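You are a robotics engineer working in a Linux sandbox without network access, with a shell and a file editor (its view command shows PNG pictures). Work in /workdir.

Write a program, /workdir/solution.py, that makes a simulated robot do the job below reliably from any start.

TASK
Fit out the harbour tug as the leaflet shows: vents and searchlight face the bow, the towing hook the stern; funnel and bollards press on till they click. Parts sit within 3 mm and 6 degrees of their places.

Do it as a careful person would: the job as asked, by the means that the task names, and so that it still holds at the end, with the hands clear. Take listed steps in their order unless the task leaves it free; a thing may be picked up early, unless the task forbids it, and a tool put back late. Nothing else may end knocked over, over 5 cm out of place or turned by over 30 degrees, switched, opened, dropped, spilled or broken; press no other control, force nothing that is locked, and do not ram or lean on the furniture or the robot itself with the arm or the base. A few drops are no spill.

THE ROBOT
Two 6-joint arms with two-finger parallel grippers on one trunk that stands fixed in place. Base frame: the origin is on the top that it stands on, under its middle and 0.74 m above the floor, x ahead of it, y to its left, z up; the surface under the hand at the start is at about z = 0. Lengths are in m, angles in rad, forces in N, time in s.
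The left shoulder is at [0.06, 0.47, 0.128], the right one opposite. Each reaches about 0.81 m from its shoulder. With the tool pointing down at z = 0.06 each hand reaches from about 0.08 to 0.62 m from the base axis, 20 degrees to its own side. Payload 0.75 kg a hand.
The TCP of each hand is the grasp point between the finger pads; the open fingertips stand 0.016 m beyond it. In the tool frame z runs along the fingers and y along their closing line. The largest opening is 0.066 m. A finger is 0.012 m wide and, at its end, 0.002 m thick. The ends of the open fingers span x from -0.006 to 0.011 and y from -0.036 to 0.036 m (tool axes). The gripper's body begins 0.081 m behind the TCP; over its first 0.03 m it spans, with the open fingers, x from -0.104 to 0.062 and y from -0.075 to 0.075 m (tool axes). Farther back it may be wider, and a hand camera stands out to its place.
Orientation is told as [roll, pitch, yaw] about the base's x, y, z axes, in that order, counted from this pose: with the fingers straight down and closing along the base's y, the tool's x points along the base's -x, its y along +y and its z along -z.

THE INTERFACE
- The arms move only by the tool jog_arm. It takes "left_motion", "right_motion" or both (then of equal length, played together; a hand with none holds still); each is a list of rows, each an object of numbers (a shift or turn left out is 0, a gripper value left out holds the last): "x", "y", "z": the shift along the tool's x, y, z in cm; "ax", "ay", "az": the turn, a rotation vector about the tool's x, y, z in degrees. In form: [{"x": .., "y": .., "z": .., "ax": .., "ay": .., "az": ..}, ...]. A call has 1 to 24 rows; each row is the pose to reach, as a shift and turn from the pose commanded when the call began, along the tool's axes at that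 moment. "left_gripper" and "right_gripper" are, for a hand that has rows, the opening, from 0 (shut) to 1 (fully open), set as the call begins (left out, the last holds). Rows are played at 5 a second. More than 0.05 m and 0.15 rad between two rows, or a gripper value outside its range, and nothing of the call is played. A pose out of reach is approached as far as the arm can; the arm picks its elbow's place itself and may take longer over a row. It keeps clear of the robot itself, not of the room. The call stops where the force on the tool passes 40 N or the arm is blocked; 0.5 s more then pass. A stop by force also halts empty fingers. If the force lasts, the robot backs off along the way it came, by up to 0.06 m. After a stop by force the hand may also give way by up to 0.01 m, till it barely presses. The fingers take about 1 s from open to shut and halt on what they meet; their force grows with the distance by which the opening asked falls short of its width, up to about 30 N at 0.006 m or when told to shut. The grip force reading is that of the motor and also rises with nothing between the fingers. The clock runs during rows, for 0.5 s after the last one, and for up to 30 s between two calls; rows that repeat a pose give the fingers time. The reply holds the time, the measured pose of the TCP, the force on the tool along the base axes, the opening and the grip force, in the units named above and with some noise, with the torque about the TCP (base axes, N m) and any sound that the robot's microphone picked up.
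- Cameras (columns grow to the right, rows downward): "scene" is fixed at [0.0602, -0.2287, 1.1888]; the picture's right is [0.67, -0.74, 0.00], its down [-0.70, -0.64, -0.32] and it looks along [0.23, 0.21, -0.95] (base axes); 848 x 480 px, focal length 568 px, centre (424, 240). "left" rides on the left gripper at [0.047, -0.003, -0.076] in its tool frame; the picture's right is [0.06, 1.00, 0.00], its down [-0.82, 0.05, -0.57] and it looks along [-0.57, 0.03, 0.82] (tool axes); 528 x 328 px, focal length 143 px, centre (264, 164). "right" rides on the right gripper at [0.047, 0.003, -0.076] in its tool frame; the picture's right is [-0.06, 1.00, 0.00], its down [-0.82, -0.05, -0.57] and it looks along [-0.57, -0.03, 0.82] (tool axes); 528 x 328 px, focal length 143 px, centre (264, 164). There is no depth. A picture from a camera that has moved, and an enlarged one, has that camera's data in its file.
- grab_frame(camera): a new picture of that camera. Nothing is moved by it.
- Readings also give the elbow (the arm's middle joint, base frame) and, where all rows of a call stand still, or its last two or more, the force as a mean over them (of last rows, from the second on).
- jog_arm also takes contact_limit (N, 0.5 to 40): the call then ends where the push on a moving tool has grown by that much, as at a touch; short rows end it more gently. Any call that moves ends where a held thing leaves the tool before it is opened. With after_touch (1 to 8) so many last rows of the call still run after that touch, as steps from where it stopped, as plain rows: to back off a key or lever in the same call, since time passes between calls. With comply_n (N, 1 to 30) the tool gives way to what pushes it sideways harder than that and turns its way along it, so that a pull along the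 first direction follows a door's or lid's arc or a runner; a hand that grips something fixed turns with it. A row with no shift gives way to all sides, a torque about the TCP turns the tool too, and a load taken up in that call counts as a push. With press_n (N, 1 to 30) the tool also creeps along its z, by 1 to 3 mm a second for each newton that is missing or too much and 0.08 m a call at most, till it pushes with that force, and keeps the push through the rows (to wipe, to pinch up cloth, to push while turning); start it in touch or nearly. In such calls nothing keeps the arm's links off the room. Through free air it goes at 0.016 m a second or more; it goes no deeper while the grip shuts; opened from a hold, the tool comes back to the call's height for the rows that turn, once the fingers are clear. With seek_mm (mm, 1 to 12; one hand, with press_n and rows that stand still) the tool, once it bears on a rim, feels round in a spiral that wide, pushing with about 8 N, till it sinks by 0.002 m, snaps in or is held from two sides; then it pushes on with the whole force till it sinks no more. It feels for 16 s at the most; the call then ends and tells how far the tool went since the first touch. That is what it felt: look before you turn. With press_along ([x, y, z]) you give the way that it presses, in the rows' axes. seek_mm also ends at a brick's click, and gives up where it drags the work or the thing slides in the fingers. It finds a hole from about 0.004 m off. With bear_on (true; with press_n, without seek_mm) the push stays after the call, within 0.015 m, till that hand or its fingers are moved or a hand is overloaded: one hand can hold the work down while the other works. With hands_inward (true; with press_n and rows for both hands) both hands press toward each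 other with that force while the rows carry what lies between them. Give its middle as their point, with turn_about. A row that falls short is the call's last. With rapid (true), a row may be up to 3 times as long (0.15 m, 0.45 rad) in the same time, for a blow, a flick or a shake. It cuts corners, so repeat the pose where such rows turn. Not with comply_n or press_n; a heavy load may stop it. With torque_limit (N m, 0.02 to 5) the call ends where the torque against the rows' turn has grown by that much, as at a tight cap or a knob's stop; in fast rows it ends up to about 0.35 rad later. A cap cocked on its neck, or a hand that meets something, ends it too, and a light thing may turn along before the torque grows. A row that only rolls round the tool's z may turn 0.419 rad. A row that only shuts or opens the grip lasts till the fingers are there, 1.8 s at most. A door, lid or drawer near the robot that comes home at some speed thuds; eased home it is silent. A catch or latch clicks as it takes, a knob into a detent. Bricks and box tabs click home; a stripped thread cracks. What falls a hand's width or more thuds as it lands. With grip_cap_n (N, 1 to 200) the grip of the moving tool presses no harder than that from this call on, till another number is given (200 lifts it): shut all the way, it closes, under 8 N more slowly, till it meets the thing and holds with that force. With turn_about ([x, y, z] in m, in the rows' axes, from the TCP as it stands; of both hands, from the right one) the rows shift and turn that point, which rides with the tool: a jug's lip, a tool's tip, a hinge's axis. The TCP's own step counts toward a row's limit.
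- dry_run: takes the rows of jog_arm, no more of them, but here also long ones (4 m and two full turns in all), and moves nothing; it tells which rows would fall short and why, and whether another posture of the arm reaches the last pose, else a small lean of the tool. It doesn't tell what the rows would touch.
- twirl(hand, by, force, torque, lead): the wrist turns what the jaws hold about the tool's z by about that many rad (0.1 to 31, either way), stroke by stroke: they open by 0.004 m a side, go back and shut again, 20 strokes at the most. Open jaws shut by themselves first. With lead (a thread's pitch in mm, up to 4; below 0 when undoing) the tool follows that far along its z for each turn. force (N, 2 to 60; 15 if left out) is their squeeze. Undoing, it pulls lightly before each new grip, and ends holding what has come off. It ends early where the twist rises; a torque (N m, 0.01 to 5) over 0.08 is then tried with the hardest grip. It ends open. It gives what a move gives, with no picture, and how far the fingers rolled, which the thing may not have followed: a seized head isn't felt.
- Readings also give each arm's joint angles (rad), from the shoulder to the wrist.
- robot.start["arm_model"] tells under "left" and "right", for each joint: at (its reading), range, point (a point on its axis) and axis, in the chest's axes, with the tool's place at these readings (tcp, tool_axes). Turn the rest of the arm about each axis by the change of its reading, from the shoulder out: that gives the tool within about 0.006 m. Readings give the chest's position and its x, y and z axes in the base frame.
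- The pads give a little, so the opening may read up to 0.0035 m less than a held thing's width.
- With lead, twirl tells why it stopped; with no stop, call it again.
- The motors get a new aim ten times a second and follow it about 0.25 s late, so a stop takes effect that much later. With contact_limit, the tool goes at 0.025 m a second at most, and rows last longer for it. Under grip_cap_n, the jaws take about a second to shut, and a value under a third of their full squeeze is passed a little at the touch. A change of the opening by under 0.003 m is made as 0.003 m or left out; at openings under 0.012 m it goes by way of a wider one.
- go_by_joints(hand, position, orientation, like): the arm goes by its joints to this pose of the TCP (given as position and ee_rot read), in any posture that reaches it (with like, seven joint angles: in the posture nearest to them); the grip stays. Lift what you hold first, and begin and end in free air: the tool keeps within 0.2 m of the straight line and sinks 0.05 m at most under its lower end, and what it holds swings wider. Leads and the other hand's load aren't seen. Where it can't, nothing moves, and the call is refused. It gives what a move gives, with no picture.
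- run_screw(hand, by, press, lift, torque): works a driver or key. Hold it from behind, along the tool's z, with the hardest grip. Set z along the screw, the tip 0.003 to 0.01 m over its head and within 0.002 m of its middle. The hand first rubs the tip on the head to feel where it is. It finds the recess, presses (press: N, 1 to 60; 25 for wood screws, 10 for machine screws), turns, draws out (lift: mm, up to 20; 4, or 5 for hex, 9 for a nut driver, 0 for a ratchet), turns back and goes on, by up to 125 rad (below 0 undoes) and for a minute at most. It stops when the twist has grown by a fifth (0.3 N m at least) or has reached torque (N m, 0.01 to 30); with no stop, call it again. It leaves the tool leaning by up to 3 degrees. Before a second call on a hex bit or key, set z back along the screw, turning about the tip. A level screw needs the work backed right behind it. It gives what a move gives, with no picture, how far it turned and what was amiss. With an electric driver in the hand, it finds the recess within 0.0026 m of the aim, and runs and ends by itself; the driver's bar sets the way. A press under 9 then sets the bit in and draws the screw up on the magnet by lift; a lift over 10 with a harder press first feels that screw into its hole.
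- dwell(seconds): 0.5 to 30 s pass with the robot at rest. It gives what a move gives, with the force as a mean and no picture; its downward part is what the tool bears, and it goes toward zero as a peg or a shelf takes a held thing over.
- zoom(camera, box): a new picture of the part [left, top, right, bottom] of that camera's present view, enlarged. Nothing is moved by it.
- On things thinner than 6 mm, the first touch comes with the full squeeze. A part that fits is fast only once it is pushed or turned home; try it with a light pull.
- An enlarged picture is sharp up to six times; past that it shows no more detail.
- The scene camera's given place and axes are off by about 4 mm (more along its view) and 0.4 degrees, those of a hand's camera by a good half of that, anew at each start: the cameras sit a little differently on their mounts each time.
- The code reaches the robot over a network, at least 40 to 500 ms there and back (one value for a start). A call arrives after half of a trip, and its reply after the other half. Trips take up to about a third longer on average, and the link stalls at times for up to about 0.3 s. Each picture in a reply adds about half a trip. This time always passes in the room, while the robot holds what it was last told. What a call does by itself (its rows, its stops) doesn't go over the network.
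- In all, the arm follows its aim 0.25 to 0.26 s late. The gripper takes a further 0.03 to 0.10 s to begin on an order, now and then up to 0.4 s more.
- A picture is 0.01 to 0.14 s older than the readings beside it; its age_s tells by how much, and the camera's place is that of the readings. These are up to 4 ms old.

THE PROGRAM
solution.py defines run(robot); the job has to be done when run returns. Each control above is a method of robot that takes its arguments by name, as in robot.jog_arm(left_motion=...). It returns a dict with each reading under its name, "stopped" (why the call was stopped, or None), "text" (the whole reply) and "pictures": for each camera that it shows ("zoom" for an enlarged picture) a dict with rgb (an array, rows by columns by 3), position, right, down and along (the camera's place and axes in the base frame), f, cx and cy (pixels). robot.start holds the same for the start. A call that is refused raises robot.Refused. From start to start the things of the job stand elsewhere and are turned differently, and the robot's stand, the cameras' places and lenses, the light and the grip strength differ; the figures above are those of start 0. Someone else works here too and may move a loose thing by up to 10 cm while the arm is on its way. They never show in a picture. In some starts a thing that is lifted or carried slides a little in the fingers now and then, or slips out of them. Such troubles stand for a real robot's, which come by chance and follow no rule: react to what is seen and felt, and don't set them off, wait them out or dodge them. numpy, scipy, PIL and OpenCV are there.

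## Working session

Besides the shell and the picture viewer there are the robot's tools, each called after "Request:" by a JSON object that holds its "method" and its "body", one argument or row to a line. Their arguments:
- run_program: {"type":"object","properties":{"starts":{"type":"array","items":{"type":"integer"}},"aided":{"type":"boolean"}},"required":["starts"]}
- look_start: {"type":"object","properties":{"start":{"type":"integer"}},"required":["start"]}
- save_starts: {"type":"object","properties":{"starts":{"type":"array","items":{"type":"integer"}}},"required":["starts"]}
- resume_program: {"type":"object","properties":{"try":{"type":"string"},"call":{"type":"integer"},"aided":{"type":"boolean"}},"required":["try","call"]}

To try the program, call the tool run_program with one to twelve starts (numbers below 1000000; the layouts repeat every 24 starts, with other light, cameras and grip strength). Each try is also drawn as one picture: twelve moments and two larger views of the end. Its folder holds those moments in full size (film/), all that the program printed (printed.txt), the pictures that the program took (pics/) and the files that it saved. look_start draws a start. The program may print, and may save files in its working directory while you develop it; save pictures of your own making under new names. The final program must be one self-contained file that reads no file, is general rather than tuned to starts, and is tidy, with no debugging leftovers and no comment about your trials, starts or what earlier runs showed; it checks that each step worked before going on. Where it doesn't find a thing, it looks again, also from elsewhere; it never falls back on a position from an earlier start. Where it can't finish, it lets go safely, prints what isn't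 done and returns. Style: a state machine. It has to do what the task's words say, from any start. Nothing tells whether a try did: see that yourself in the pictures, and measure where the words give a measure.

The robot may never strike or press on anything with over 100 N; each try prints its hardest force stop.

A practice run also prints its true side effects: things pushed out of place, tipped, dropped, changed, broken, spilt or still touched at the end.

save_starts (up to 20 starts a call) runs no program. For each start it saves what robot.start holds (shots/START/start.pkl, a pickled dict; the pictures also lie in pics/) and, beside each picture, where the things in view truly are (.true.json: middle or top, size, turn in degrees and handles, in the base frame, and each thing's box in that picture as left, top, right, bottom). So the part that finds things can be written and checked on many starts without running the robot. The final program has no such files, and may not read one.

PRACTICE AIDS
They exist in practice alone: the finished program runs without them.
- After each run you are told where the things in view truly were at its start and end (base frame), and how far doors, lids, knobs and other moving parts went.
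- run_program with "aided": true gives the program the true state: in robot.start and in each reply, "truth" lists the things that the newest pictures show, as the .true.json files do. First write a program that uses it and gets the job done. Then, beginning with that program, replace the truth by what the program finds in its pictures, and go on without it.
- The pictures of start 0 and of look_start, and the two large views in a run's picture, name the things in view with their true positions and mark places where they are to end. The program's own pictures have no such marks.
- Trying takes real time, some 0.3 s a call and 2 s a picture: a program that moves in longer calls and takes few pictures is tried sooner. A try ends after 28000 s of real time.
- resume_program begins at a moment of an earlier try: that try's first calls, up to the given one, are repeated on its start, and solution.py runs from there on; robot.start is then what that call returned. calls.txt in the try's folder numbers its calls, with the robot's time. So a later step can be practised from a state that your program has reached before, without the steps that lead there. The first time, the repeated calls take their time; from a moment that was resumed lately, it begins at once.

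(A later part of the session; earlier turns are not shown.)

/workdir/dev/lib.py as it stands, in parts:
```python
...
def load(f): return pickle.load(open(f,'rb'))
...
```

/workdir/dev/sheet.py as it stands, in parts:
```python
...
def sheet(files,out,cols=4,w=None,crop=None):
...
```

```bash
cd /workdir && cat src/e_arm.py src/f_rig.py
```

```text
# ---------------------------------------------------------------- the arms

SIDES = ("left", "right")
DOWNWARD = np.diag([-1.0, 1.0, -1.0])
UPPER_ARM, FOREARM, HAND = np.array([0.0595, 0.0, 0.3]), 0.3, 0.2
FULL_OPENING = 0.066
JOINT_STIFFNESS = np.array([40.0, 140.0, 180.0, 45.0, 50.0, 8.0])
# By how much a joint's aim must lead it: constant, per N m of weight, and the same two for its friction.
USUAL_LEAD = 1e-3 * np.array([[0, 0, 2.0, 0], [0, -2.5, 4.5, 1.25], [0, -2.1, 3.0, 1.0],
                              [0, -5.0, 3.3, 1.0], [0, -5.0, 4.5, 1.0], [0, 0, 2.5, 0]])


class Trouble(Exception):
    """A step did not go as it should."""


class Chain:
    """The kinematics of one arm; angles and poses may come in stacks."""

    def __init__(self, model, chest):
        self.sense = np.sign(model["axis"][0][2])
        self.base = frame(np.add(chest, model["point"][1]))
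        self.limits = np.delete(model["range"], 2, 0) + [0.1, -0.1]

    def links(self, q):
        """Places and axes of the six joints, and the tool's pose."""
        q = np.asarray(q, float)
        at, R = np.broadcast_to(self.base[:3, 3], q.shape[:-1] + (3,)), self.base[:3, :3]
        places, axes = [], []
        steps = (0 * UP, UPPER_ARM, FOREARM * UP, 0 * UP, 0 * UP, HAND * UP)
        for j, (axis, step) in enumerate(zip((2, 1, 1, 2, 1, 2), steps)):
            sense = self.sense if axis == 2 else 1
            R = R @ spin(axis, sense * q[..., j])
            places.append(at)
            axes.append(sense * R[..., axis])
            at = at + R @ step
        return np.stack(places, -2), np.stack(axes, -2), frames(at, R)

    def pose(self, q):
        return self.links(q)[2]

    @staticmethod
    def bends(out, up):
        """The shoulder's and the elbow's angles that put the wrist that far out from the shoulder and above it."""
        length, crook = np.linalg.norm(UPPER_ARM), np.arctan2(UPPER_ARM[0], UPPER_ARM[2])
        bend = np.arccos(np.clip((out ** 2 + up ** 2 - length ** 2 - FOREARM ** 2) / (2 * length * FOREARM), -1, 1))
        lift = np.arctan2(out, up) - crook - np.arctan2(FOREARM * np.sin(bend), length + FOREARM * np.cos(bend))
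        return lift, bend + crook

    def raised(self, q, height, drawn_in):
        """A posture like q with the tool that high, and the wrist drawn by a share toward mid reach."""
        places, _, tool = self.links(q)
        if not drawn_in and tool[2, 3] >= height:
            return q
        wrist = places[3] - places[0]
        out, up = np.hypot(*wrist[:2]), wrist[2] + np.linspace(0, 0.32, 33)
        out = np.minimum(out + drawn_in * (0.3 - out), np.sqrt(np.maximum(0.585 ** 2 - up ** 2, 0.04)))
        postures = np.tile(q, (len(up), 1))
        postures[:, 1], postures[:, 2] = self.bends(out, up)
        postures[:, 4] = np.clip(q[4] - np.cos(q[3]) * (postures - q)[:, 1:3].sum(1), 0.3, max(q[4], 1.6))
        heights = self.pose(postures)[:, 2, 3]
        return postures[np.argmax(heights >= min(height, heights.max()))]

    def solve(self, T):
        """Joint angles for tool poses, and how far they stay from every limit (below 0: out of reach)."""
        T = inverse(self.base) @ T
        wrist = T[..., :3, 3] - HAND * T[..., :3, 2]
        swing, out = np.arctan2(wrist[..., 1], wrist[..., 0]), np.hypot(wrist[..., 0], wrist[..., 1])
        lift, elbow = self.bends(out, wrist[..., 2])
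        M = np.swapaxes(spin(2, swing) @ spin(1, lift + elbow), -1, -2) @ T[..., :3, :3]
        q = np.stack([self.sense * swing, lift, elbow, self.sense * np.arctan2(M[..., 1, 2], M[..., 0, 2]),
                      np.arccos(np.clip(M[..., 2, 2], -1, 1)),
                      self.sense * np.arctan2(M[..., 2, 1], -M[..., 2, 0])], -1)
        slack = np.minimum(q - self.limits[:, 0], self.limits[:, 1] - q).min(-1)
        others = (elbow - 0.5, q[..., 4] - 0.25, 2.0 - np.abs(q[..., 3]), 2.3 - np.abs(swing), 3 * (out - 0.12))
        return q, np.min([slack, *others], 0)

    def jacobian(self, q):
        """The tool's speed and spin in the base frame for each joint."""
        places, axes, T = self.links(q)
        return np.swapaxes(np.concatenate([np.cross(axes, T[..., None, :3, 3] - places), axes], -1), -1, -2)

    def weight(self, q):
        """Roughly the torque that the arm's own weight puts on each joint."""
        places, axes, T = self.links(q)
        masses = ((1, 0.8, places[..., 1:3, :].mean(-2)), (2, 0.75, places[..., 2:4, :].mean(-2)),
                  (5, 0.9, T[..., :3, 3] - 0.11 * T[..., :3, 2] - 0.01 * T[..., :3, 0]))
        return sum((np.arange(6) <= last) * (np.cross(centre[..., None, :] - places, -9.81 * mass * UP) * axes).sum(-1)
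                   for last, mass, centre in masses)


class Arm:
    """Moves one arm along true joint angles, allowing for its offsets, its sag and its friction."""

    def __init__(self, rig, side):
        self.rig, self.side = rig, side
        start = rig.robot.start
        self.motors, self.chain = (Chain(start["arm_model"][side], start["chest position"]) for _ in range(2))
        self.mount = inverse(self.told_pose()) @ camera_pose(start["pictures"][side])
        self.aim = self.told_pose()
        self.lead = USUAL_LEAD.copy()
        self.lead_cov = np.tile(np.diag([1.0, 0.6, 1.0, 0.3]) ** 2 * 1e-6, (6, 1, 1))
        self.lead_cov[3:, 1, 1] *= 25
        self.load = None

    def told_pose(self):
        reading = self.rig.reading
        axes = Rotation.from_euler("xyz", reading[self.side + "_ee_rot"]).as_matrix() @ DOWNWARD
        return frame(reading[self.side + "_position"], axes)

    def told_joints(self):
        return self.motors.solve(self.told_pose())[0]

    def joints(self):
        q = self.told_joints()
        return q + self.rig.errors.of_joints(self, q)

    def pose(self):
        return self.chain.pose(self.joints())

    def lens(self):
        """The camera's pose in the tool frame."""
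        return self.mount @ from_twist(self.rig.errors.of_mount(self))

    def opening(self):
        return self.rig.reading[self.side + "_grip_width"]

    def lead_terms(self, q, sense):
        weight = self.chain.weight(q)
        return np.stack([np.ones_like(weight), weight, sense, sense * np.abs(weight)], -1)

    def learn_lead(self, q, sense):
        """Learns from a move through free air by how much the joints trail their aims."""
        terms, lead = self.lead_terms(q, sense), self.motors.solve(self.aim)[0] - q
        for j in np.nonzero(np.abs(sense) > 0.99)[0]:
            pull = self.lead_cov[j] @ terms[j]
            doubt, miss = terms[j] @ pull + 0.0025 ** 2, lead[j] - self.lead[j] @ terms[j]
            if miss ** 2 < 12 * doubt:
                self.lead[j] += pull * miss / doubt
                self.lead_cov[j] -= np.outer(pull, pull) / doubt

    def take_up(self):
        """Gives the arm a first aim, a little above where it stands."""
        self.aim = shifted(self.told_pose(), 0.02 * UP)
        self.rig.call("go_by_joints", hand=self.side, position=self.aim[:3, 3].tolist(),
                      orientation=Rotation.from_matrix(self.aim[:3, :3] @ DOWNWARD).as_euler("xyz").tolist(),
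                      like=self.rig.reading[self.side + "_joint angles"])

    def play(self, aims, opening=None, **options):
        """Sends poses to the motors as rows; tells why the arm was stopped, if it was."""
        if opening is not None:
            options[self.side + "_gripper"] = float(np.clip(opening / FULL_OPENING, 0, 1))
        while len(aims):
            rows, last = [], self.aim
            for aim in aims[:24]:
                twist = to_twist(inverse(self.aim) @ aim)
                if rows and np.linalg.norm(twist[3:]) > 2.6:
                    break
                rows.append(dict(zip(("x", "y", "z", "ax", "ay", "az"), np.r_[twist[:3] * 100, twist[3:] / DEG].tolist())))
                last = aim
            reading = self.rig.call("jog_arm", **{self.side + "_motion": rows}, **options)
            self.aim, aims = last, aims[len(rows):]
            if reading["stopped"]:
                self.aim = self.told_pose()
                return reading["stopped"]
            if "out of reach" in reading["text"]:
                self.take_up()
                return "the arm fell short"
        return None

    def follow(self, path, pace=0.04, push=None, opening=None, rest=0, **options):
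        """Goes along true joint angles at pace m a row; push is a force to bear on something with at the end."""
        here = self.told_joints()
        path = np.atleast_2d(path)
        path = np.r_[[here], path - self.rig.errors.of_joints(self, path)]
        sense = np.clip(np.diff(path, axis=0) / 0.0015, -1, 1)
        for k in range(1, len(sense)):
            sense[k] = np.where(np.abs(sense[k]) < 1, np.clip(sense[k - 1] + 2 * sense[k], -1, 1), sense[k])
        aims = path[1:] + (self.lead_terms(path[1:], sense) * self.lead).sum(-1)
        if push is not None:
            aims[-1] += self.chain.jacobian(path[-1])[:3].T @ push / JOINT_STIFFNESS
        aims = np.r_[[self.motors.solve(self.aim)[0]], aims]
        fine = np.concatenate([np.linspace(a, b, int(np.abs(b - a).max() / 0.02) + 2)[1:] for a, b in zip(aims, aims[1:])])
        fine = np.r_[aims[:1], fine]
        poses = self.motors.pose(fine)
        turn = Rotation.from_matrix(np.swapaxes(poses[:-1, :3, :3], 1, 2) @ poses[1:, :3, :3]).magnitude()
        shift = np.linalg.norm(np.diff(poses[:, :3, 3], axis=0), axis=1)
        length = np.r_[0, np.cumsum(np.maximum(shift / pace, turn / min(0.14, 8 * pace)) + 1e-9)]
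        marks = np.linspace(0, length[-1], int(np.ceil(length[-1])) + 1)[1:]
        rows = self.motors.pose(np.array([np.interp(marks, length, joint) for joint in fine.T]).T)
        stopped = self.play(list(rows) + [rows[-1]] * rest, opening, **options)
        if not stopped and push is None and not options:
            self.learn_lead(self.told_joints(), sense[-1] * (np.abs(path[-1] - path[max(-4, -len(path))]) > 0.012))
        return stopped

    def straight(self, start, end):
        """Joint angles along a straight line between two tool poses, or None where it leaves the reach."""
        shift, turn = gap(start, end)
        shares = np.linspace(0, 1, int(max(shift / 0.012, turn / 0.08)) + 2)[1:]
        path, slack = self.chain.solve(np.array([blend(start, end, share) for share in shares]))
        jumps = np.abs(np.diff(np.r_[[self.chain.solve(start)[0]], path], axis=0)).max()
        return path if slack.min() > -0.03 and jumps < 0.6 else None

    def slide(self, target, pace=0.02, **options):
        """Takes the tool straight to a pose."""
        path = self.straight(self.pose(), target)
        if path is None:
            raise Trouble("the way leaves the arm's reach")
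        return self.follow(path, pace, **options)

    def set_fingers(self, opening, **options):
        self.play([self.aim] * (3 + int(abs(opening - self.opening()) / 0.012)), opening, **options)

# ---------------------------------------------------------------- the robot and what it gets wrong

SAGGING = [1, 2, 4]


class Errors:
    """A running estimate of the joints' offsets and sag, the cameras' mounts and the hull's place."""

    BLOCKS = {"left": slice(0, 21), "right": slice(21, 42), "scene": slice(42, 48), "hull": slice(48, 54)}

    def __init__(self, arms):
        self.arms = arms
        joints = [0.02, 0.012, 0.015, 0.04, 0.025, 0.045]
        arm = np.r_[joints, 0.001, 0.002, 0.004, 3 * MM, 3 * MM, 2 * MM, 0.003, 0.003, 0.001, [2.3 * MM] * 3, [0.2 * DEG] * 3]
        scene = np.r_[4 * MM, 4 * MM, 8 * MM, [0.45 * DEG] * 3]
        hull = np.r_[30 * MM, 30 * MM, 0.3 * MM, 0.03 * DEG, 0.03 * DEG, 4 * DEG]
        self.values, self.cov = np.zeros(54), np.diag(np.r_[arm, arm, scene, hull] ** 2)

    def of(self, name):
        return self.values[self.BLOCKS[name]]

    def of_joints(self, arm, q):
        values = self.of(arm.side)
        return values[:6] + arm.chain.weight(q) * (values[6:9] @ np.eye(6)[SAGGING])

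    def of_mount(self, arm):
        return self.of(arm.side)[15:]

    def learn(self, reach, doubt, twist, left):
        """Takes in a fit: reach tells how the errors move the fitted pose, doubt and left its covariances."""
        gain = self.cov @ reach.T @ np.linalg.inv(doubt)
        self.values = self.values + gain @ twist
        self.cov = self.cov - gain @ (doubt - left) @ gain.T
        for side, arm in self.arms.items():
            arm.chain.base = arm.motors.base @ from_twist(self.of(side)[9:15])


class Shot:
    """A picture, with what the arm read when it was taken."""

    def __init__(self, rig, camera, picture):
        self.rig, self.camera, self.view = rig, camera, View(picture)
        self.arm = rig.arms.get(camera)
        self.postures = {arm: (arm.joints(), arm.opening()) for arm in rig.arms.values() if arm is not self.arm}
        if self.arm:
            self.told, self.opening = self.arm.told_joints(), self.arm.opening()

    def tool(self):
        return self.arm.chain.pose(self.told + self.rig.errors.of_joints(self.arm, self.told))

    def pose(self):
        if self.arm:
            return self.tool() @ self.arm.lens()
        return self.view.told @ from_twist(self.rig.errors.of("scene"))

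    def reach(self, T):
        """How the errors move a thing at the pose T, as this picture shows it, in the thing's own frame."""
        reach = np.zeros((6, len(self.rig.errors.values)))
        block = reach[:, Errors.BLOCKS[self.camera]]
        block[:, -6:] = -adjoint(inverse(T) @ self.pose())
        if self.arm:
            joints = -adjoint(inverse(T) @ frame(self.tool()[:3, 3])) @ self.arm.chain.jacobian(self.told)
            block[:, :6], block[:, 6:9] = joints, (joints * self.arm.chain.weight(self.told))[:, SAGGING]
            block[:, 9:15] = -adjoint(inverse(T) @ self.arm.chain.base)
        return reach

    def wobble(self, T):
        """The doubt about a thing's pose that no error accounts for."""
        if not self.arm:
            return spread(0.3, 0.05)
        carry = adjoint(inverse(T) @ self.tool())
        return carry @ spread(0.35, 0.12) @ carry.T

    def doubt(self, T):
        reach = self.reach(T)
        return reach @ self.rig.errors.cov @ reach.T + self.wobble(T)


class Rig:
    """The robot with its latest readings."""

    def __init__(self, robot):
        self.robot, self.reading = robot, dict(robot.start)
        self.arms = {side: Arm(self, side) for side in SIDES}
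        self.errors = Errors(self.arms)
        self.wide = {name: {key: value for key, value in picture.items() if key != "rgb"}
                     for name, picture in robot.start["pictures"].items()}
        self.shapes = {name: np.array(np.shape(picture["rgb"])[1::-1]) for name, picture in robot.start["pictures"].items()}

    def call(self, control, **arguments):
        try:
            reply = getattr(self.robot, control)(**arguments)
        except self.robot.Refused as refusal:
            raise Trouble(f"{control} was refused: {refusal}") from refusal
        if "pictures" not in reply or not reply["pictures"]:
            self.reading.update(reply)
        return reply

    def eye(self, camera):
        if camera in self.arms:
            return self.arms[camera].pose() @ self.arms[camera].lens()
        return camera_pose(self.wide[camera]) @ from_twist(self.errors.of("scene"))

    def shoot(self, camera, points=None, border=0.0, most=6.0):
        """Takes a picture, enlarged to show the points with a border (m) round them."""
        shape, lens = self.shapes[camera], self.wide[camera]
        if points is not None:
            local = apply(inverse(self.eye(camera)), points)
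            scale = lens["f"] / np.maximum(local[:, 2:], 0.02)
            at = local[:, :2] * scale + [lens["cx"], lens["cy"]]
            low, high = np.clip((at - border * scale).min(0), 0, shape), np.clip((at + border * scale).max(0), 0, shape)
            share = max(((high - low) / shape).max(), 1 / most)
            if share < 0.95:
                return self.zoom(camera, (low + high) / 2, share)
        return Shot(self, camera, self.call("grab_frame", camera=camera)["pictures"][camera])

    def zoom(self, camera, middle, share):
        shape = self.shapes[camera]
        corner = np.clip(middle - share * shape / 2, 0, (1 - share) * shape)
        box = np.r_[corner, np.minimum(corner + share * shape, shape)]
        return Shot(self, camera, self.call("zoom", camera=camera, box=box.tolist())["pictures"]["zoom"])
```

```bash
cd /workdir && cat src/g_site.py src/h_moves.py dev/lib.py dev/common.py dev/rC.py dev/mk.sh dev/kinds0.py dev/refit.py dev/l1.py
```

```text
# ---------------------------------------------------------------- what stands where


def hand_points():
    """Points on the hand with shut fingers, the room that each needs, and the finger (+1, -1) that it rides on."""
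    sets = [(np.r_[solid.skin(15 * MM)[0], solid.corners], 6 * MM, 0) for solid in HAND_BODY]
    for k, solid in enumerate(finger_solids(0.0)):
        pitch, room = ((3.2, 0.0), (6.0, 1.0), (11.0, 3.0))[k % 3]
        rim = np.linspace(solid.rings[0], np.roll(solid.rings[0], 1, 0), 4).reshape(-1, 3)
        sets.append((np.r_[solid.skin(pitch * MM)[0], rim], room * MM, 1 if k < 3 else -1))
    return [np.concatenate(column) for column in zip(*[
        (points, np.full(len(points), room), np.full(len(points), side)) for points, room, side in sets])]


HAND_POINTS, HAND_ROOM, HAND_SIDES = hand_points()
HAND_CORNERS = np.concatenate([solid.corners for solid in HAND_BODY[:3]])


def hand_at(opening):
    return HAND_POINTS + np.outer(HAND_SIDES, [0, opening / 2, 0])


def arm_solids(arm, q, opening):
    places, axes, tool = arm.chain.links(q)
    placed = [(solid, tool) for solid in HAND_BODY + finger_solids(opening)]
    for start, end in (places[1:3], places[2:4]):
        along = unit(end - start)
        placed.append((LINK, frame(start, np.c_[np.cross(axes[1], along), axes[1], along])))
    return placed


def carried(poses, points):
    """Points of a moving frame at each of its poses, in one list."""
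    return (points @ np.swapaxes(poses[:, :3, :3], 1, 2) + poses[:, None, :3, 3]).reshape(-1, 3)


class Thing:
    """A part of the kit; its pose is in the base frame, and cov is the doubt about it in its own."""

    def __init__(self, kind, pose, cov):
        self.kind, self.model, self.pose, self.cov = kind, kind.model, pose, cov
        self.slot, self.holder, self.grip = None, None, None

    def middle(self):
        return apply(self.pose, self.model.centre)

    def corners(self):
        return apply(self.pose, self.model.box)


class Site:
    """All that is known to stand on the table."""

    def __init__(self, rig):
        self.rig, self.things = rig, []
        self.hull_start = self.leaflet = None
        self.standing = standing_things()

    def hull(self):
        return self.hull_start @ from_twist(self.rig.errors.of("hull"))

    def solids(self, but=()):
        """Everything that stands about, except the things or models named."""
        placed = list(self.standing)
        if self.hull_start is not None and HULL not in but:
            placed += HULL.placed(self.hull())
        if self.leaflet is not None and LEAFLET not in but:
            placed += LEAFLET.placed(self.leaflet)
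        for thing in self.things:
            if thing not in but and not thing.holder:
                placed += thing.model.placed(thing.pose)
        return placed

    def view(self, shot, but=()):
        """The picture as a view that knows what blocks its sight, except the things or models named."""
        blockers = self.solids(but)
        for arm, posture in shot.postures.items():
            blockers += arm_solids(arm, *posture)
        if shot.arm:
            tool, load = shot.tool(), shot.arm.load
            blockers += [(solid, tool) for solid in finger_solids(shot.opening)]
            if load and load not in but:
                blockers += load.model.placed(tool @ load.grip)
        return shot.view.put(shot.pose(), blockers)

    def find_hull(self, shot):
        """Looks for the planked deck all over the table."""
        view = self.view(shot, [HULL])
        x, y = np.meshgrid(np.arange(0, 0.7, 0.004), np.arange(-0.5, 0.5, 0.004), indexing="ij")
        at = view.project(np.stack([x, y, np.full_like(x, DECK * MM)], -1)).astype(np.float32)
        plan = cv2.remap(view.image, at, None, cv2.INTER_LINEAR) + 1
        tint = np.log(plan / np.median(plan[plan.min(2) > 2], 0))
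        warm = ((tint[..., 0] - tint[..., 2] > 0.35) & (tint[..., 0] > 0)).astype(np.uint8)
        _, labels, stats, _ = cv2.connectedComponentsWithStats(cv2.morphologyEx(warm, cv2.MORPH_OPEN, np.ones((3, 3))))
        fits = []
        for label in np.argsort(-stats[1:, cv2.CC_STAT_AREA])[:3] + 1:
            patch = np.c_[x[labels == label], y[labels == label]]
            keel = np.linalg.eigh(np.cov(patch.T))[1][:, 1]
            fits += [locate(HULL, view, frame([*patch.mean(0), 0], rot_z(heading(way))),
                            spread([15, 15, 1], [0.1, 0.1, 4]), 3) for way in (keel, -keel)]
        best = max(fits, key=lambda fit: fit.support, default=None)
        if best and best.support > 0.55:
            self.hull_start = frame([*best.pose[:2, 3], 0], rot_z(heading(best.pose[:3, 0])))
            self.learn_from_hull(shot)
        return self.hull_start is not None

    def find_leaflet(self, shot):
        view = self.view(shot, [LEAFLET])
        fits = []
        for x in np.arange(0.45, 0.7, 0.06):
            for y in np.arange(-0.3, 0.31, 0.1):
                for yaw in (-0.2, 0.0, 0.2):
                    T = frame([x, y, 0], rot_z(yaw))
                    fits += guesses(LEAFLET, view, T, spread([15, 24, 0.1], [0.01, 0.01, 2.6]), 1500, 1)[0]
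        fits = [locate(LEAFLET, view, T, spread([10, 10, 3], [0.3, 0.5, 1.5]), 3, 1500)
                for _, T in sorted(fits, key=lambda found: -found[0])[:8]]
        best = max(fits, key=lambda fit: fit.support * min(fit.count, 150) ** 0.5, default=None)
        if best and best.support > 0.6:
            self.leaflet = frame([*best.pose[:2, 3], 0], rot_z(heading(best.pose[:3, 0])))
        return best

    def learn_from_hull(self, shot):
        """Corrects the estimate of the robot's errors by where a picture shows the hull."""
        errors, T = self.rig.errors, self.hull()
        reach = shot.reach(T)
        reach[:, Errors.BLOCKS["hull"]] = np.eye(6)
        doubt = reach @ errors.cov @ reach.T + shot.wobble(T)
        fit = locate(HULL, self.view(shot, [HULL]), T, doubt)
        if fit.support > 0.55 and fit.count > 60:
            errors.learn(reach, doubt, to_twist(inverse(T) @ fit.pose), fit.cov)
        return fit

    def learn_from_fingers(self, shot):
        """Corrects the estimate of a camera's mount by where its picture shows the fingers."""
        errors, T = self.rig.errors, shot.tool()
        reach = np.zeros((6, len(errors.values)))
        reach[:, Errors.BLOCKS[shot.camera]][:, -6:] = -adjoint(shot.arm.lens())
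        doubt = reach @ errors.cov @ reach.T + spread(0.3, 0.1)
        fit = locate(finger_model(shot.opening), shot.view.put(shot.pose()), T, doubt)
        if fit.support > 0.5:
            errors.learn(reach, doubt, to_twist(inverse(T) @ fit.pose), fit.cov)
        return fit


class Room:
    """Tells how much room an arm has among the things that stand about."""

    def __init__(self, solids):
        self.cover = Cover(solids)

    def for_points(self, points, most=0.02, floor=True):
        distance = self.cover.distance(points, most)
        return np.minimum(distance, points[:, 2]) if floor else distance

    def for_hand(self, tools, opening, most=0.012, floor=True):
        """The least room for the hand at each of the tool's poses."""
        distance = self.for_points(carried(tools, hand_at(opening)), most + HAND_ROOM.max(), floor)
        return np.minimum((distance.reshape(len(tools), -1) - HAND_ROOM).min(1), most)

    def for_load(self, poses, model, most=0.012, floor=True):
        return self.for_points(carried(poses, model.points[::3]), most, floor).reshape(len(poses), -1).min(1)

    def for_links(self, arm, path, most=0.012):
        """The least room that the forearm and the upper arm have, and that they leave the hand, at each posture."""
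        places, _, tools = arm.chain.links(path)
        upper, fore = np.linspace(places[:, 1], places[:, 2], 11), np.linspace(places[:, 2], places[:, 3], 11)
        points = np.r_[upper[6:], fore]
        room = self.for_points(points.reshape(-1, 3), most + 0.04).reshape(len(points), -1).min(0) - 0.04
        hand = carried(tools, HAND_CORNERS).reshape(len(path), -1, 1, 3)
        for link, radius in ((upper, 0.045), (fore[:-1], 0.028)):
            room = np.minimum(room, np.linalg.norm(hand - link.swapaxes(0, 1)[:, None], axis=-1).min((1, 2)) - radius)
        return room

    def along(self, arm, path, opening, most=0.012):
        """The least room for the arm and its load at each posture."""
        tools = arm.chain.pose(path)
        room = np.minimum(self.for_hand(tools, opening, most), self.for_links(arm, path, most))
        if arm.load:
            room = np.minimum(room, self.for_load(tools @ arm.load.grip, arm.load.model, most))
        return room

    def route(self, arm, start, end, opening, wanted=0.02):
        """Joint angles of a way that arches over what lies between two postures, or None."""
        ends = self.along(arm, np.array([start, end]), opening, wanted)
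        best = (-0.006, None)
        for drawn_in in (0.0, 0.7):
            for height in (0.0, 0.13, 0.17, 0.21, 0.25, 0.3, 0.36):
                corners = [start, *(arm.chain.raised(q, height, drawn_in) for q in (start, end)), end]
                path = np.concatenate([np.linspace(a, b, int(np.abs(b - a) @ [25, 25, 18, 9, 9, 5]) + 2)[1:]
                                       for a, b in zip(corners, corners[1:]) if a is not b])
                places = arm.chain.pose(np.r_[[start], path])[:, :3, 3]
                gone = np.cumsum(np.linalg.norm(np.diff(places, axis=0), axis=1))
                needed = np.minimum(np.minimum(ends[0] + 0.2 * gone, ends[1] + 0.2 * (gone[-1] - gone)), wanted)
                spare = (self.along(arm, path, opening, wanted) - needed).min()
                if spare > -0.002:
                    return path
                best = max(best, (spare, path), key=lambda entry: entry[0])
        return best[1]

# ---------------------------------------------------------------- getting about and looking

SIGHT = unit([-0.2, 0.0, 1.0])
CLEAR_OF_FINGERS = (np.array([264, 93]), 0.57)


def tool_at(position, yaw, pitch=0.0):
    return frame(position, rot_z(yaw) @ rot_y(pitch) @ DOWNWARD)


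def parked(arm):
    return arm.chain.solve(tool_at([0.25, np.sign(arm.chain.base[1, 3]) * 0.5, 0.35], 0))[0]


def effort(start, ends):
    """Roughly the seconds that the way from one posture to others takes."""
    return (np.abs(ends - start) * [2.5, 2.5, 2.0, 1.4, 1.4, 1.4]).max(-1)


def travel(site, arm, posture, opening=None):
    """Takes an arm through free air to a posture, with the other arm out of its way."""
    for other in site.rig.arms.values():
        if other is not arm and not np.array_equal(posture, parked(arm)):
            park(site, other)
    path = Room(site.solids()).route(arm, arm.joints(), posture, max(opening or 0, arm.opening()))
    if path is None:
        raise Trouble("there is no free way")
    stopped = arm.follow(path, opening=opening)
    if stopped:
        raise Trouble(stopped)


def park(site, arm):
    if np.abs(arm.joints() - parked(arm)).max() > 0.2:
        travel(site, arm, parked(arm))


def viewpoints(site, arm, eye, target, spins=np.arange(12) * np.pi / 6):
    """The postures that hold the camera at the eye with the target in view, the nearest first."""
    def basis(sight):
        across = unit(np.cross(sight, [1, 0.01, 0]))
        return np.c_[np.cross(across, sight), across, sight]
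    axes = basis(unit(target - eye)) @ spin(2, spins) @ basis(SIGHT).T
    postures, slack = arm.chain.solve(frames(eye - axes @ arm.lens()[:3, 3], axes))
    postures = postures[slack > 0.02]
    if len(postures):
        postures = postures[Room(site.solids()).along(arm, postures, FULL_OPENING, 0.02) > 0.015]
    return postures[np.argsort(effort(arm.joints(), postures))]


def calibrate(site, arm):
    """Looks at the hull in several postures, which shows how the arm's readings are off."""
    site.learn_from_fingers(site.rig.zoom(arm.side, np.array([264, 160]), 0.45))
    end = np.sign(apply(inverse(site.hull()), arm.chain.base[:3, 3])[0])
    for along, twist, pitch, distance in ((0.15, 0, 0, 0.22), (0.1, 2.2, 0.3, 0.19), (0.05, 0.6, -0.3, 0.21),
                                          (0.12, -1.8, 0.2, 0.18)):
        target = apply(site.hull(), [end * along, 0, DECK * MM])
        tool = tool_at(target, heading(target - arm.chain.base[:3, 3]) + end * twist, pitch)
        posture, slack = arm.chain.solve(tool @ frame(-arm.lens()[:3, 3] - distance * SIGHT))
        if slack > 0:
            travel(site, arm, posture)
            site.learn_from_hull(site.rig.zoom(arm.side, *CLEAR_OF_FINGERS))
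import glob,pickle,os,sys
exec(''.join(open(f).read() for f in sorted(glob.glob('/workdir/src/[a-y]_*.py'))))
np.set_printoptions(precision=4,suppress=True,linewidth=170)
sys.path.insert(0,'/workdir/dev')
from sheet import sheet
def load(f): return pickle.load(open(f,'rb'))
def overlay(view,items,S=2,step=4,crop=None):
    im=cv2.resize(view.rgb[...,::-1],None,fx=S,fy=S,interpolation=cv2.INTER_CUBIC).copy(); ats=[]
    for k,(m,T) in enumerate(items):
        tr=view.outline(m,T,step); ats.append(tr.at)
        for a,w in zip(tr.at,tr.weight):
            p=(a+.5)*S-.5
            cv2.circle(im,(int(p[0]*16),int(p[1]*16)),10,[(0,255,0),(255,0,255),(255,255,0)][k%3] if w>=1 else (255,128,0),-1,cv2.LINE_AA,4)
    if crop and len(ats[0]):
        c=((ats[0].min(0)+ats[0].max(0))/2*S).astype(int); im=cv2.getRectSubPix(im,crop,(float(c[0]),float(c[1])))
    return im
import pickle,os,time
exec(open('/workdir/dev/kinds0.py').read())
_init=Shot.__init__
def _i(s,rig,camera,picture): _init(s,rig,camera,picture); s.picture=picture
Shot.__init__=_i
def save(site,shot,name,**extra):
    os.makedirs('d',exist_ok=True); rig=site.rig
    d=dict(shot.picture,cam=shot.camera,est=shot.pose(),tool=shot.tool() if shot.arm else None,opening=shot.opening if shot.arm else None,hull=site.hull() if site.hull_start is not None else None,leaflet=site.leaflet,
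      arms=[(a.side,p) for a,p in shot.postures.items()],doubt0=shot.doubt(np.eye(4)),**extra)
    pickle.dump(d,open(f'd/{name}.pkl','wb'))
def begin(robot):
    np.set_printoptions(precision=1,suppress=True,linewidth=170)
    rig=Rig(robot); site=Site(rig)
    for a in rig.arms.values(): a.take_up()
    for a in rig.arms.values(): park(site,a)
    sh=rig.shoot('scene'); assert site.find_hull(sh); site.find_leaflet(sh)
    site.learn_from_hull(rig.shoot('scene',apply(site.hull(),HULL.box),.03))
    for a in rig.arms.values(): calibrate(site,a); park(site,a)
    return rig,site
class K:
    def __init__(s,m): s.model=m
def run(robot):
    rig,site=begin(robot); st=int(os.getcwd().split('start')[-1]); th=[o for o in truth(st%24) if o['name'] in MODELS]
    sh=rig.shoot('scene'); save(site,sh,'scene')
    for i,x in enumerate((.1,.42)):
        for j,y in enumerate((-.36,-.12,.12,.36)):
            save(site,rig.shoot('scene',np.array([[x+a*.17,y+b*.13,z] for a in (1,-1) for b in (1,-1) for z in (0,.04)])),f'tile{i}{j}')
    if st==5:
        for p in ((1412,950),(1427,973),(1459,988),(1477,1026)): th.append(dict(name='deck bollard',centre=site.view(sh).on_level((np.array(p)-[960,596])*848/960,.0075),yaw=0,tilt=90))
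    site.things=[Thing(K(MODELS[o['name']]),true_pose(o,MODELS[o['name']]),None) for o in th]
    cov=Cover(site.solids())
    for h,a in rig.arms.items():
        mine=[k for k,o in enumerate(th) if (o['centre'][1]>0)==(h=='left')]
        for k in sorted(mine,key=lambda k:heading(np.array(th[k]['centre'])-a.chain.base[:3,3])):
            t=site.things[k]; n=0; D=.125+.6*t.model.size.max(); cov=Cover(site.solids([t])); used=[]
            for lean,az in [(0.1,0)]+[(l,z+k) for l in (.95,.7,.45) for z in np.array([0,2,4,1,3,5])*np.pi/3]:
                if n>=4: break
                if lean>.2 and any(abs(wrap(az-u))<1.2 for u in used): continue
                eye=t.middle()+D*np.array([np.sin(lean)*np.cos(az),np.sin(lean)*np.sin(az),np.cos(lean)])
                if cov.hides(t.corners(),eye).mean()>.2: continue
                Q=viewpoints(site,a,eye,t.middle())
                if not len(Q): continue
                try: travel(site,a,Q[0])
                except Trouble as e: print(k,e); continue
                save(site,rig.shoot(h,t.corners(),.012),f'p{k:02d}_{n}',thing=th[k]); n+=1
                if lean>.2: used.append(az)
        park(site,a)
    print('done',rig.reading['time'])
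#!/bin/bash
# usage: mk.sh script.py  -> solution.py = src + script
cd /workdir; cat src/[a-y]_*.py "$@" > solution.py
import json
BUILD={'ballast weight':ballast_weight,'battery pack':battery_pack,'radio receiver':radio_receiver,'drive motor':drive_motor,'engine casing':engine_casing,'deckhouse':deckhouse,'wheelhouse':wheelhouse,'wheelhouse roof':wheelhouse_roof,'tug searchlight':searchlight,'mast':mast,'anchor winch':anchor_winch,'towing post':towing_post,'lifeboat':lifeboat,'funnel':funnel,'cowl vent':cowl_vent,'deck bollard':bollard}
MODELS={k:b() for k,b in BUILD.items()}
def truth(i): return json.load(open(f'/workdir/shots/{i}/pics/000_scene.true.json'))['things']
def true_pose(o,m,flip=0):
    R=rot_z(o['yaw']*DEG+flip*np.pi)
    if o['tilt']>45: R=R@rot_y(np.pi/2)
    return frame(np.array(o['centre'])-R@m.centre,R)
from lib import *
from bundle import bundle, show
import inspect
exec(open('dev/kinds0.py').read())
def dview(f,extra=()):
    d=load(f); B=HULL.placed(d['hull'])+standing_things()+list(extra)
    if d['leaflet'] is not None: B+=LEAFLET.placed(d['leaflet'])
    if d['tool'] is not None: B+=[(s,d['tool']) for s in finger_solids(d['opening'])]
    v=View(d,d['est'],B); v.d=d; v.name=f; return v
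def flat(T,xy,z,tilt,yaw):
    A=adjoint(frame((0,0,0),T[:3,:3].T)); return A@spread([xy,xy,z],[tilt,tilt,yaw])@A.T
def params(name): return {k:float(v.default) for k,v in inspect.signature(BUILD[name]).parameters.items()}
def gather(name):
    m=MODELS[name]; obs=[]
    for f in sorted(glob.glob('runs/012_*/d/p*.pkl')):
        o=load(f)['thing']
        if o['name']!=name: continue
        st=int(f.split('start')[1].split('/')[0]); v=dview(f,[x for t in truth(st) if t['name'] in MODELS and np.linalg.norm(np.subtract(t['centre'],o['centre']))>.005 for x in MODELS[t['name']].placed(true_pose(t,MODELS[t['name']]))])
        Ts=[true_pose(o,m,k) for k in (np.arange(0,2,1/6) if name=='deck bollard' else (0,.5,1,1.5) if o['tilt']>45 else (0,))]
        fits=[(locate(m,v,T,flat(T,3,.7,.3,8 if name=='deck bollard' else 1.5),3,1500),T) for T in Ts]
        r,T=max(fits,key=lambda x:x[0].support)
        if r.support>.3 and r.count>40: obs.append(dict(views=[v],T=r.pose,prior=T,cov=flat(T,3,.7,.3,8 if name=='deck bollard' else 1.5),min=.3))
    return obs
if __name__=='__main__':
    ims=[]
    for name in BUILD:
        if sys.argv[1:] and not any(a in name for a in sys.argv[1:]): continue
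        p=params(name); b=lambda q:BUILD[name](**q); obs=gather(name)
        for reach in (7,4,3): p,sd=bundle(b,p,list(p),obs,2,reach,verbose=False,psig={k:1. for k in p})
        print(name,len(obs),np.round(np.percentile([o['sup'] for o in obs],[10,50]),2),', '.join(f'{k}={v:.1f}' for k,v in p.items()))
        obs.sort(key=lambda o:-o['views'][0].pose[2,2]); m=b(p)
        ims+=[overlay(o['views'][0],[(m,o['T'])],1,5,(300,300)) for o in obs[:int(os.environ.get('N',2))]]
    sheet(ims,'t1.png',6 if len(ims)<25 else 8,None if len(ims)<25 else 240)
from lib import *
import time
class Fake:
    def __init__(s,st): s.start=st
ims=[]
for i in range(12):
    st=load(f'shots/{i}/start.pkl'); rig=Rig(Fake(st)); site=Site(rig); sh=Shot(rig,'scene',st['pictures']['scene'])
    t=time.time(); ok=site.find_hull(sh); site.hull_start=site.hull_start if ok else frame([0,2,0]); t1=time.time(); f=site.find_leaflet(sh)
    ff=[site.learn_from_fingers(Shot(rig,h,st['pictures'][h])).support for h in SIDES]
    print(i,round(t1-t,1),round(time.time()-t1,1),(site.hull()[:2,3]*1000).round(),round(f.support,2),f.count,(f.pose[:3,3]*1000).round(),round(heading(f.pose[:3,0])/DEG),np.round(ff,2))
    ims.append(overlay(site.view(sh,[LEAFLET,HULL]),[(LEAFLET,f.pose),(HULL,site.hull())],1,3))
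sheet(ims,'t1.png',3,640)
```

View /workdir/start0/pics/000_scene.png

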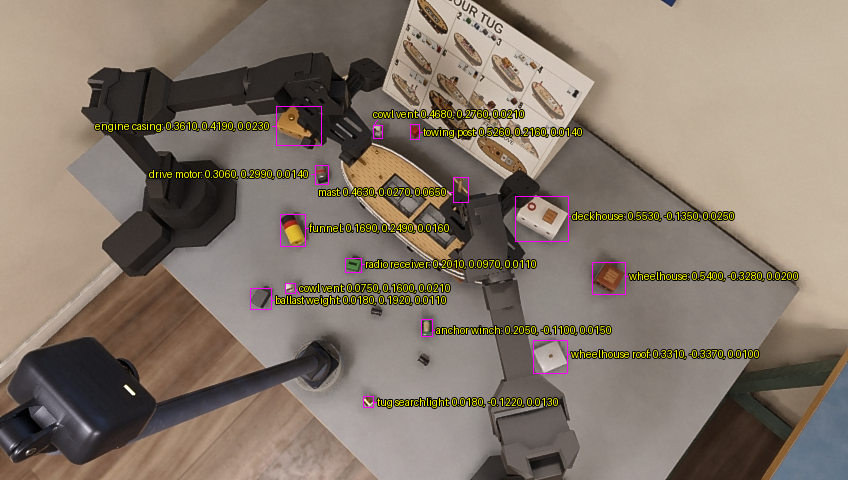

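```bash
cd /workdir && cat dev/sheet.py dev/c1.py && cat > dev/v6.py <<'E'
from refit import *
ims=[load(f'runs/012_start{s}/d/scene.pkl')['rgb'][...,::-1] for s in (2,4,5,10)]
sheet([np.ascontiguousarray(i) for i in ims],'t1.png',2)
E
python3 dev/v6.py
```

```text
import sys,glob,cv2,numpy as np,os
def sheet(files,out,cols=4,w=None,crop=None):
    ims=[]
    for f in files:
        im=cv2.imread(f) if isinstance(f,str) else f
        if crop: im=im[crop[1]:crop[3],crop[0]:crop[2]]
        if w: im=cv2.resize(im,(w,int(im.shape[0]*w/im.shape[1])),interpolation=cv2.INTER_AREA if w<im.shape[1] else cv2.INTER_CUBIC)
        im=im.copy()
        if isinstance(f,str): cv2.putText(im,os.path.basename(f)[:-4],(3,12),0,0.42,(0,255,255),1)
        ims.append(im)
    H=max(i.shape[0] for i in ims);W=max(i.shape[1] for i in ims)
    M=np.zeros((H*((len(ims)+cols-1)//cols),W*cols,3),np.uint8)
    for k,i in enumerate(ims): M[k//cols*H:k//cols*H+i.shape[0],k%cols*W:k%cols*W+i.shape[1]]=i
    cv2.imwrite(out,M)
if __name__=='__main__':
    sheet(sys.argv[4:],sys.argv[1],int(sys.argv[2]),int(sys.argv[3]) or None)
from refit import *
S={}; G=np.stack(np.meshgrid(np.arange(0,.5,.01),np.arange(-.45,.45,.01),[0.]),-1).reshape(-1,3)
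def add(v,m,T,name):
    g=G[v.sees(G,.005)]
    if len(g)<15: return
    at=v.project(g).round().astype(int); grey=np.median(v.image[at[:,1],at[:,0]],0)
    P,C=m.surface(apply(inverse(T),v.pose[:3,3])); P=apply(T,P); k=v.sees(P); at=v.project(P[k]).round().astype(int); c=np.log((v.image[at[:,1],at[:,0]]+10)/(grey+10))
    for n in set(C[k]): x=c[C[k]==n]; S.setdefault((n,name),[]).append(x[np.linspace(0,len(x)-1,30).astype(int)])
    at=v.project(g).round().astype(int); S.setdefault(('table',''),[]).append(np.log((v.image[at[:,1],at[:,0]]+10)/(grey+10))[np.linspace(0,len(g)-1,30).astype(int)])
for name,m in MODELS.items():
    for o in gather(name): add(o['views'][0],m,o['T'],name)
for f in glob.glob('runs/012_*/d/tile*.pkl'):
    v=dview(f)
    for o in truth(int(f.split('start')[1].split('/')[0])):
        if o['name'] not in MODELS or not v.sees(np.array([o['centre']]))[0]: continue
        m=MODELS[o['name']]; r=max([locate(m,v,T,flat(T,2,1,.3,1.5),3,1000) for T in [true_pose(o,m,k) for k in ((0,.5,1,1.5) if o['tilt']>45 else (0,))]],key=lambda r:r.support)
        if r.support>.55 and r.count>20: add(v,m,r.pose,o['name']); add(v,m,r.pose,o['name'])
pickle.dump(S,open('dev/col.pkl','wb'))
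for k in sorted(S):
    c=np.concatenate(S[k]); F=np.c_[c[:,0]-c[:,1],c[:,2]-c[:,1],c.mean(1)]; q=np.percentile(F,[16,50,84],axis=0)
    print(f'{k[0]:7s}{k[1]:16s}',len(S[k]),q[1].round(2),((q[2]-q[0])/2).round(2),np.corrcoef(F.T)[[0,0,1],[1,2,2]].round(1))
```

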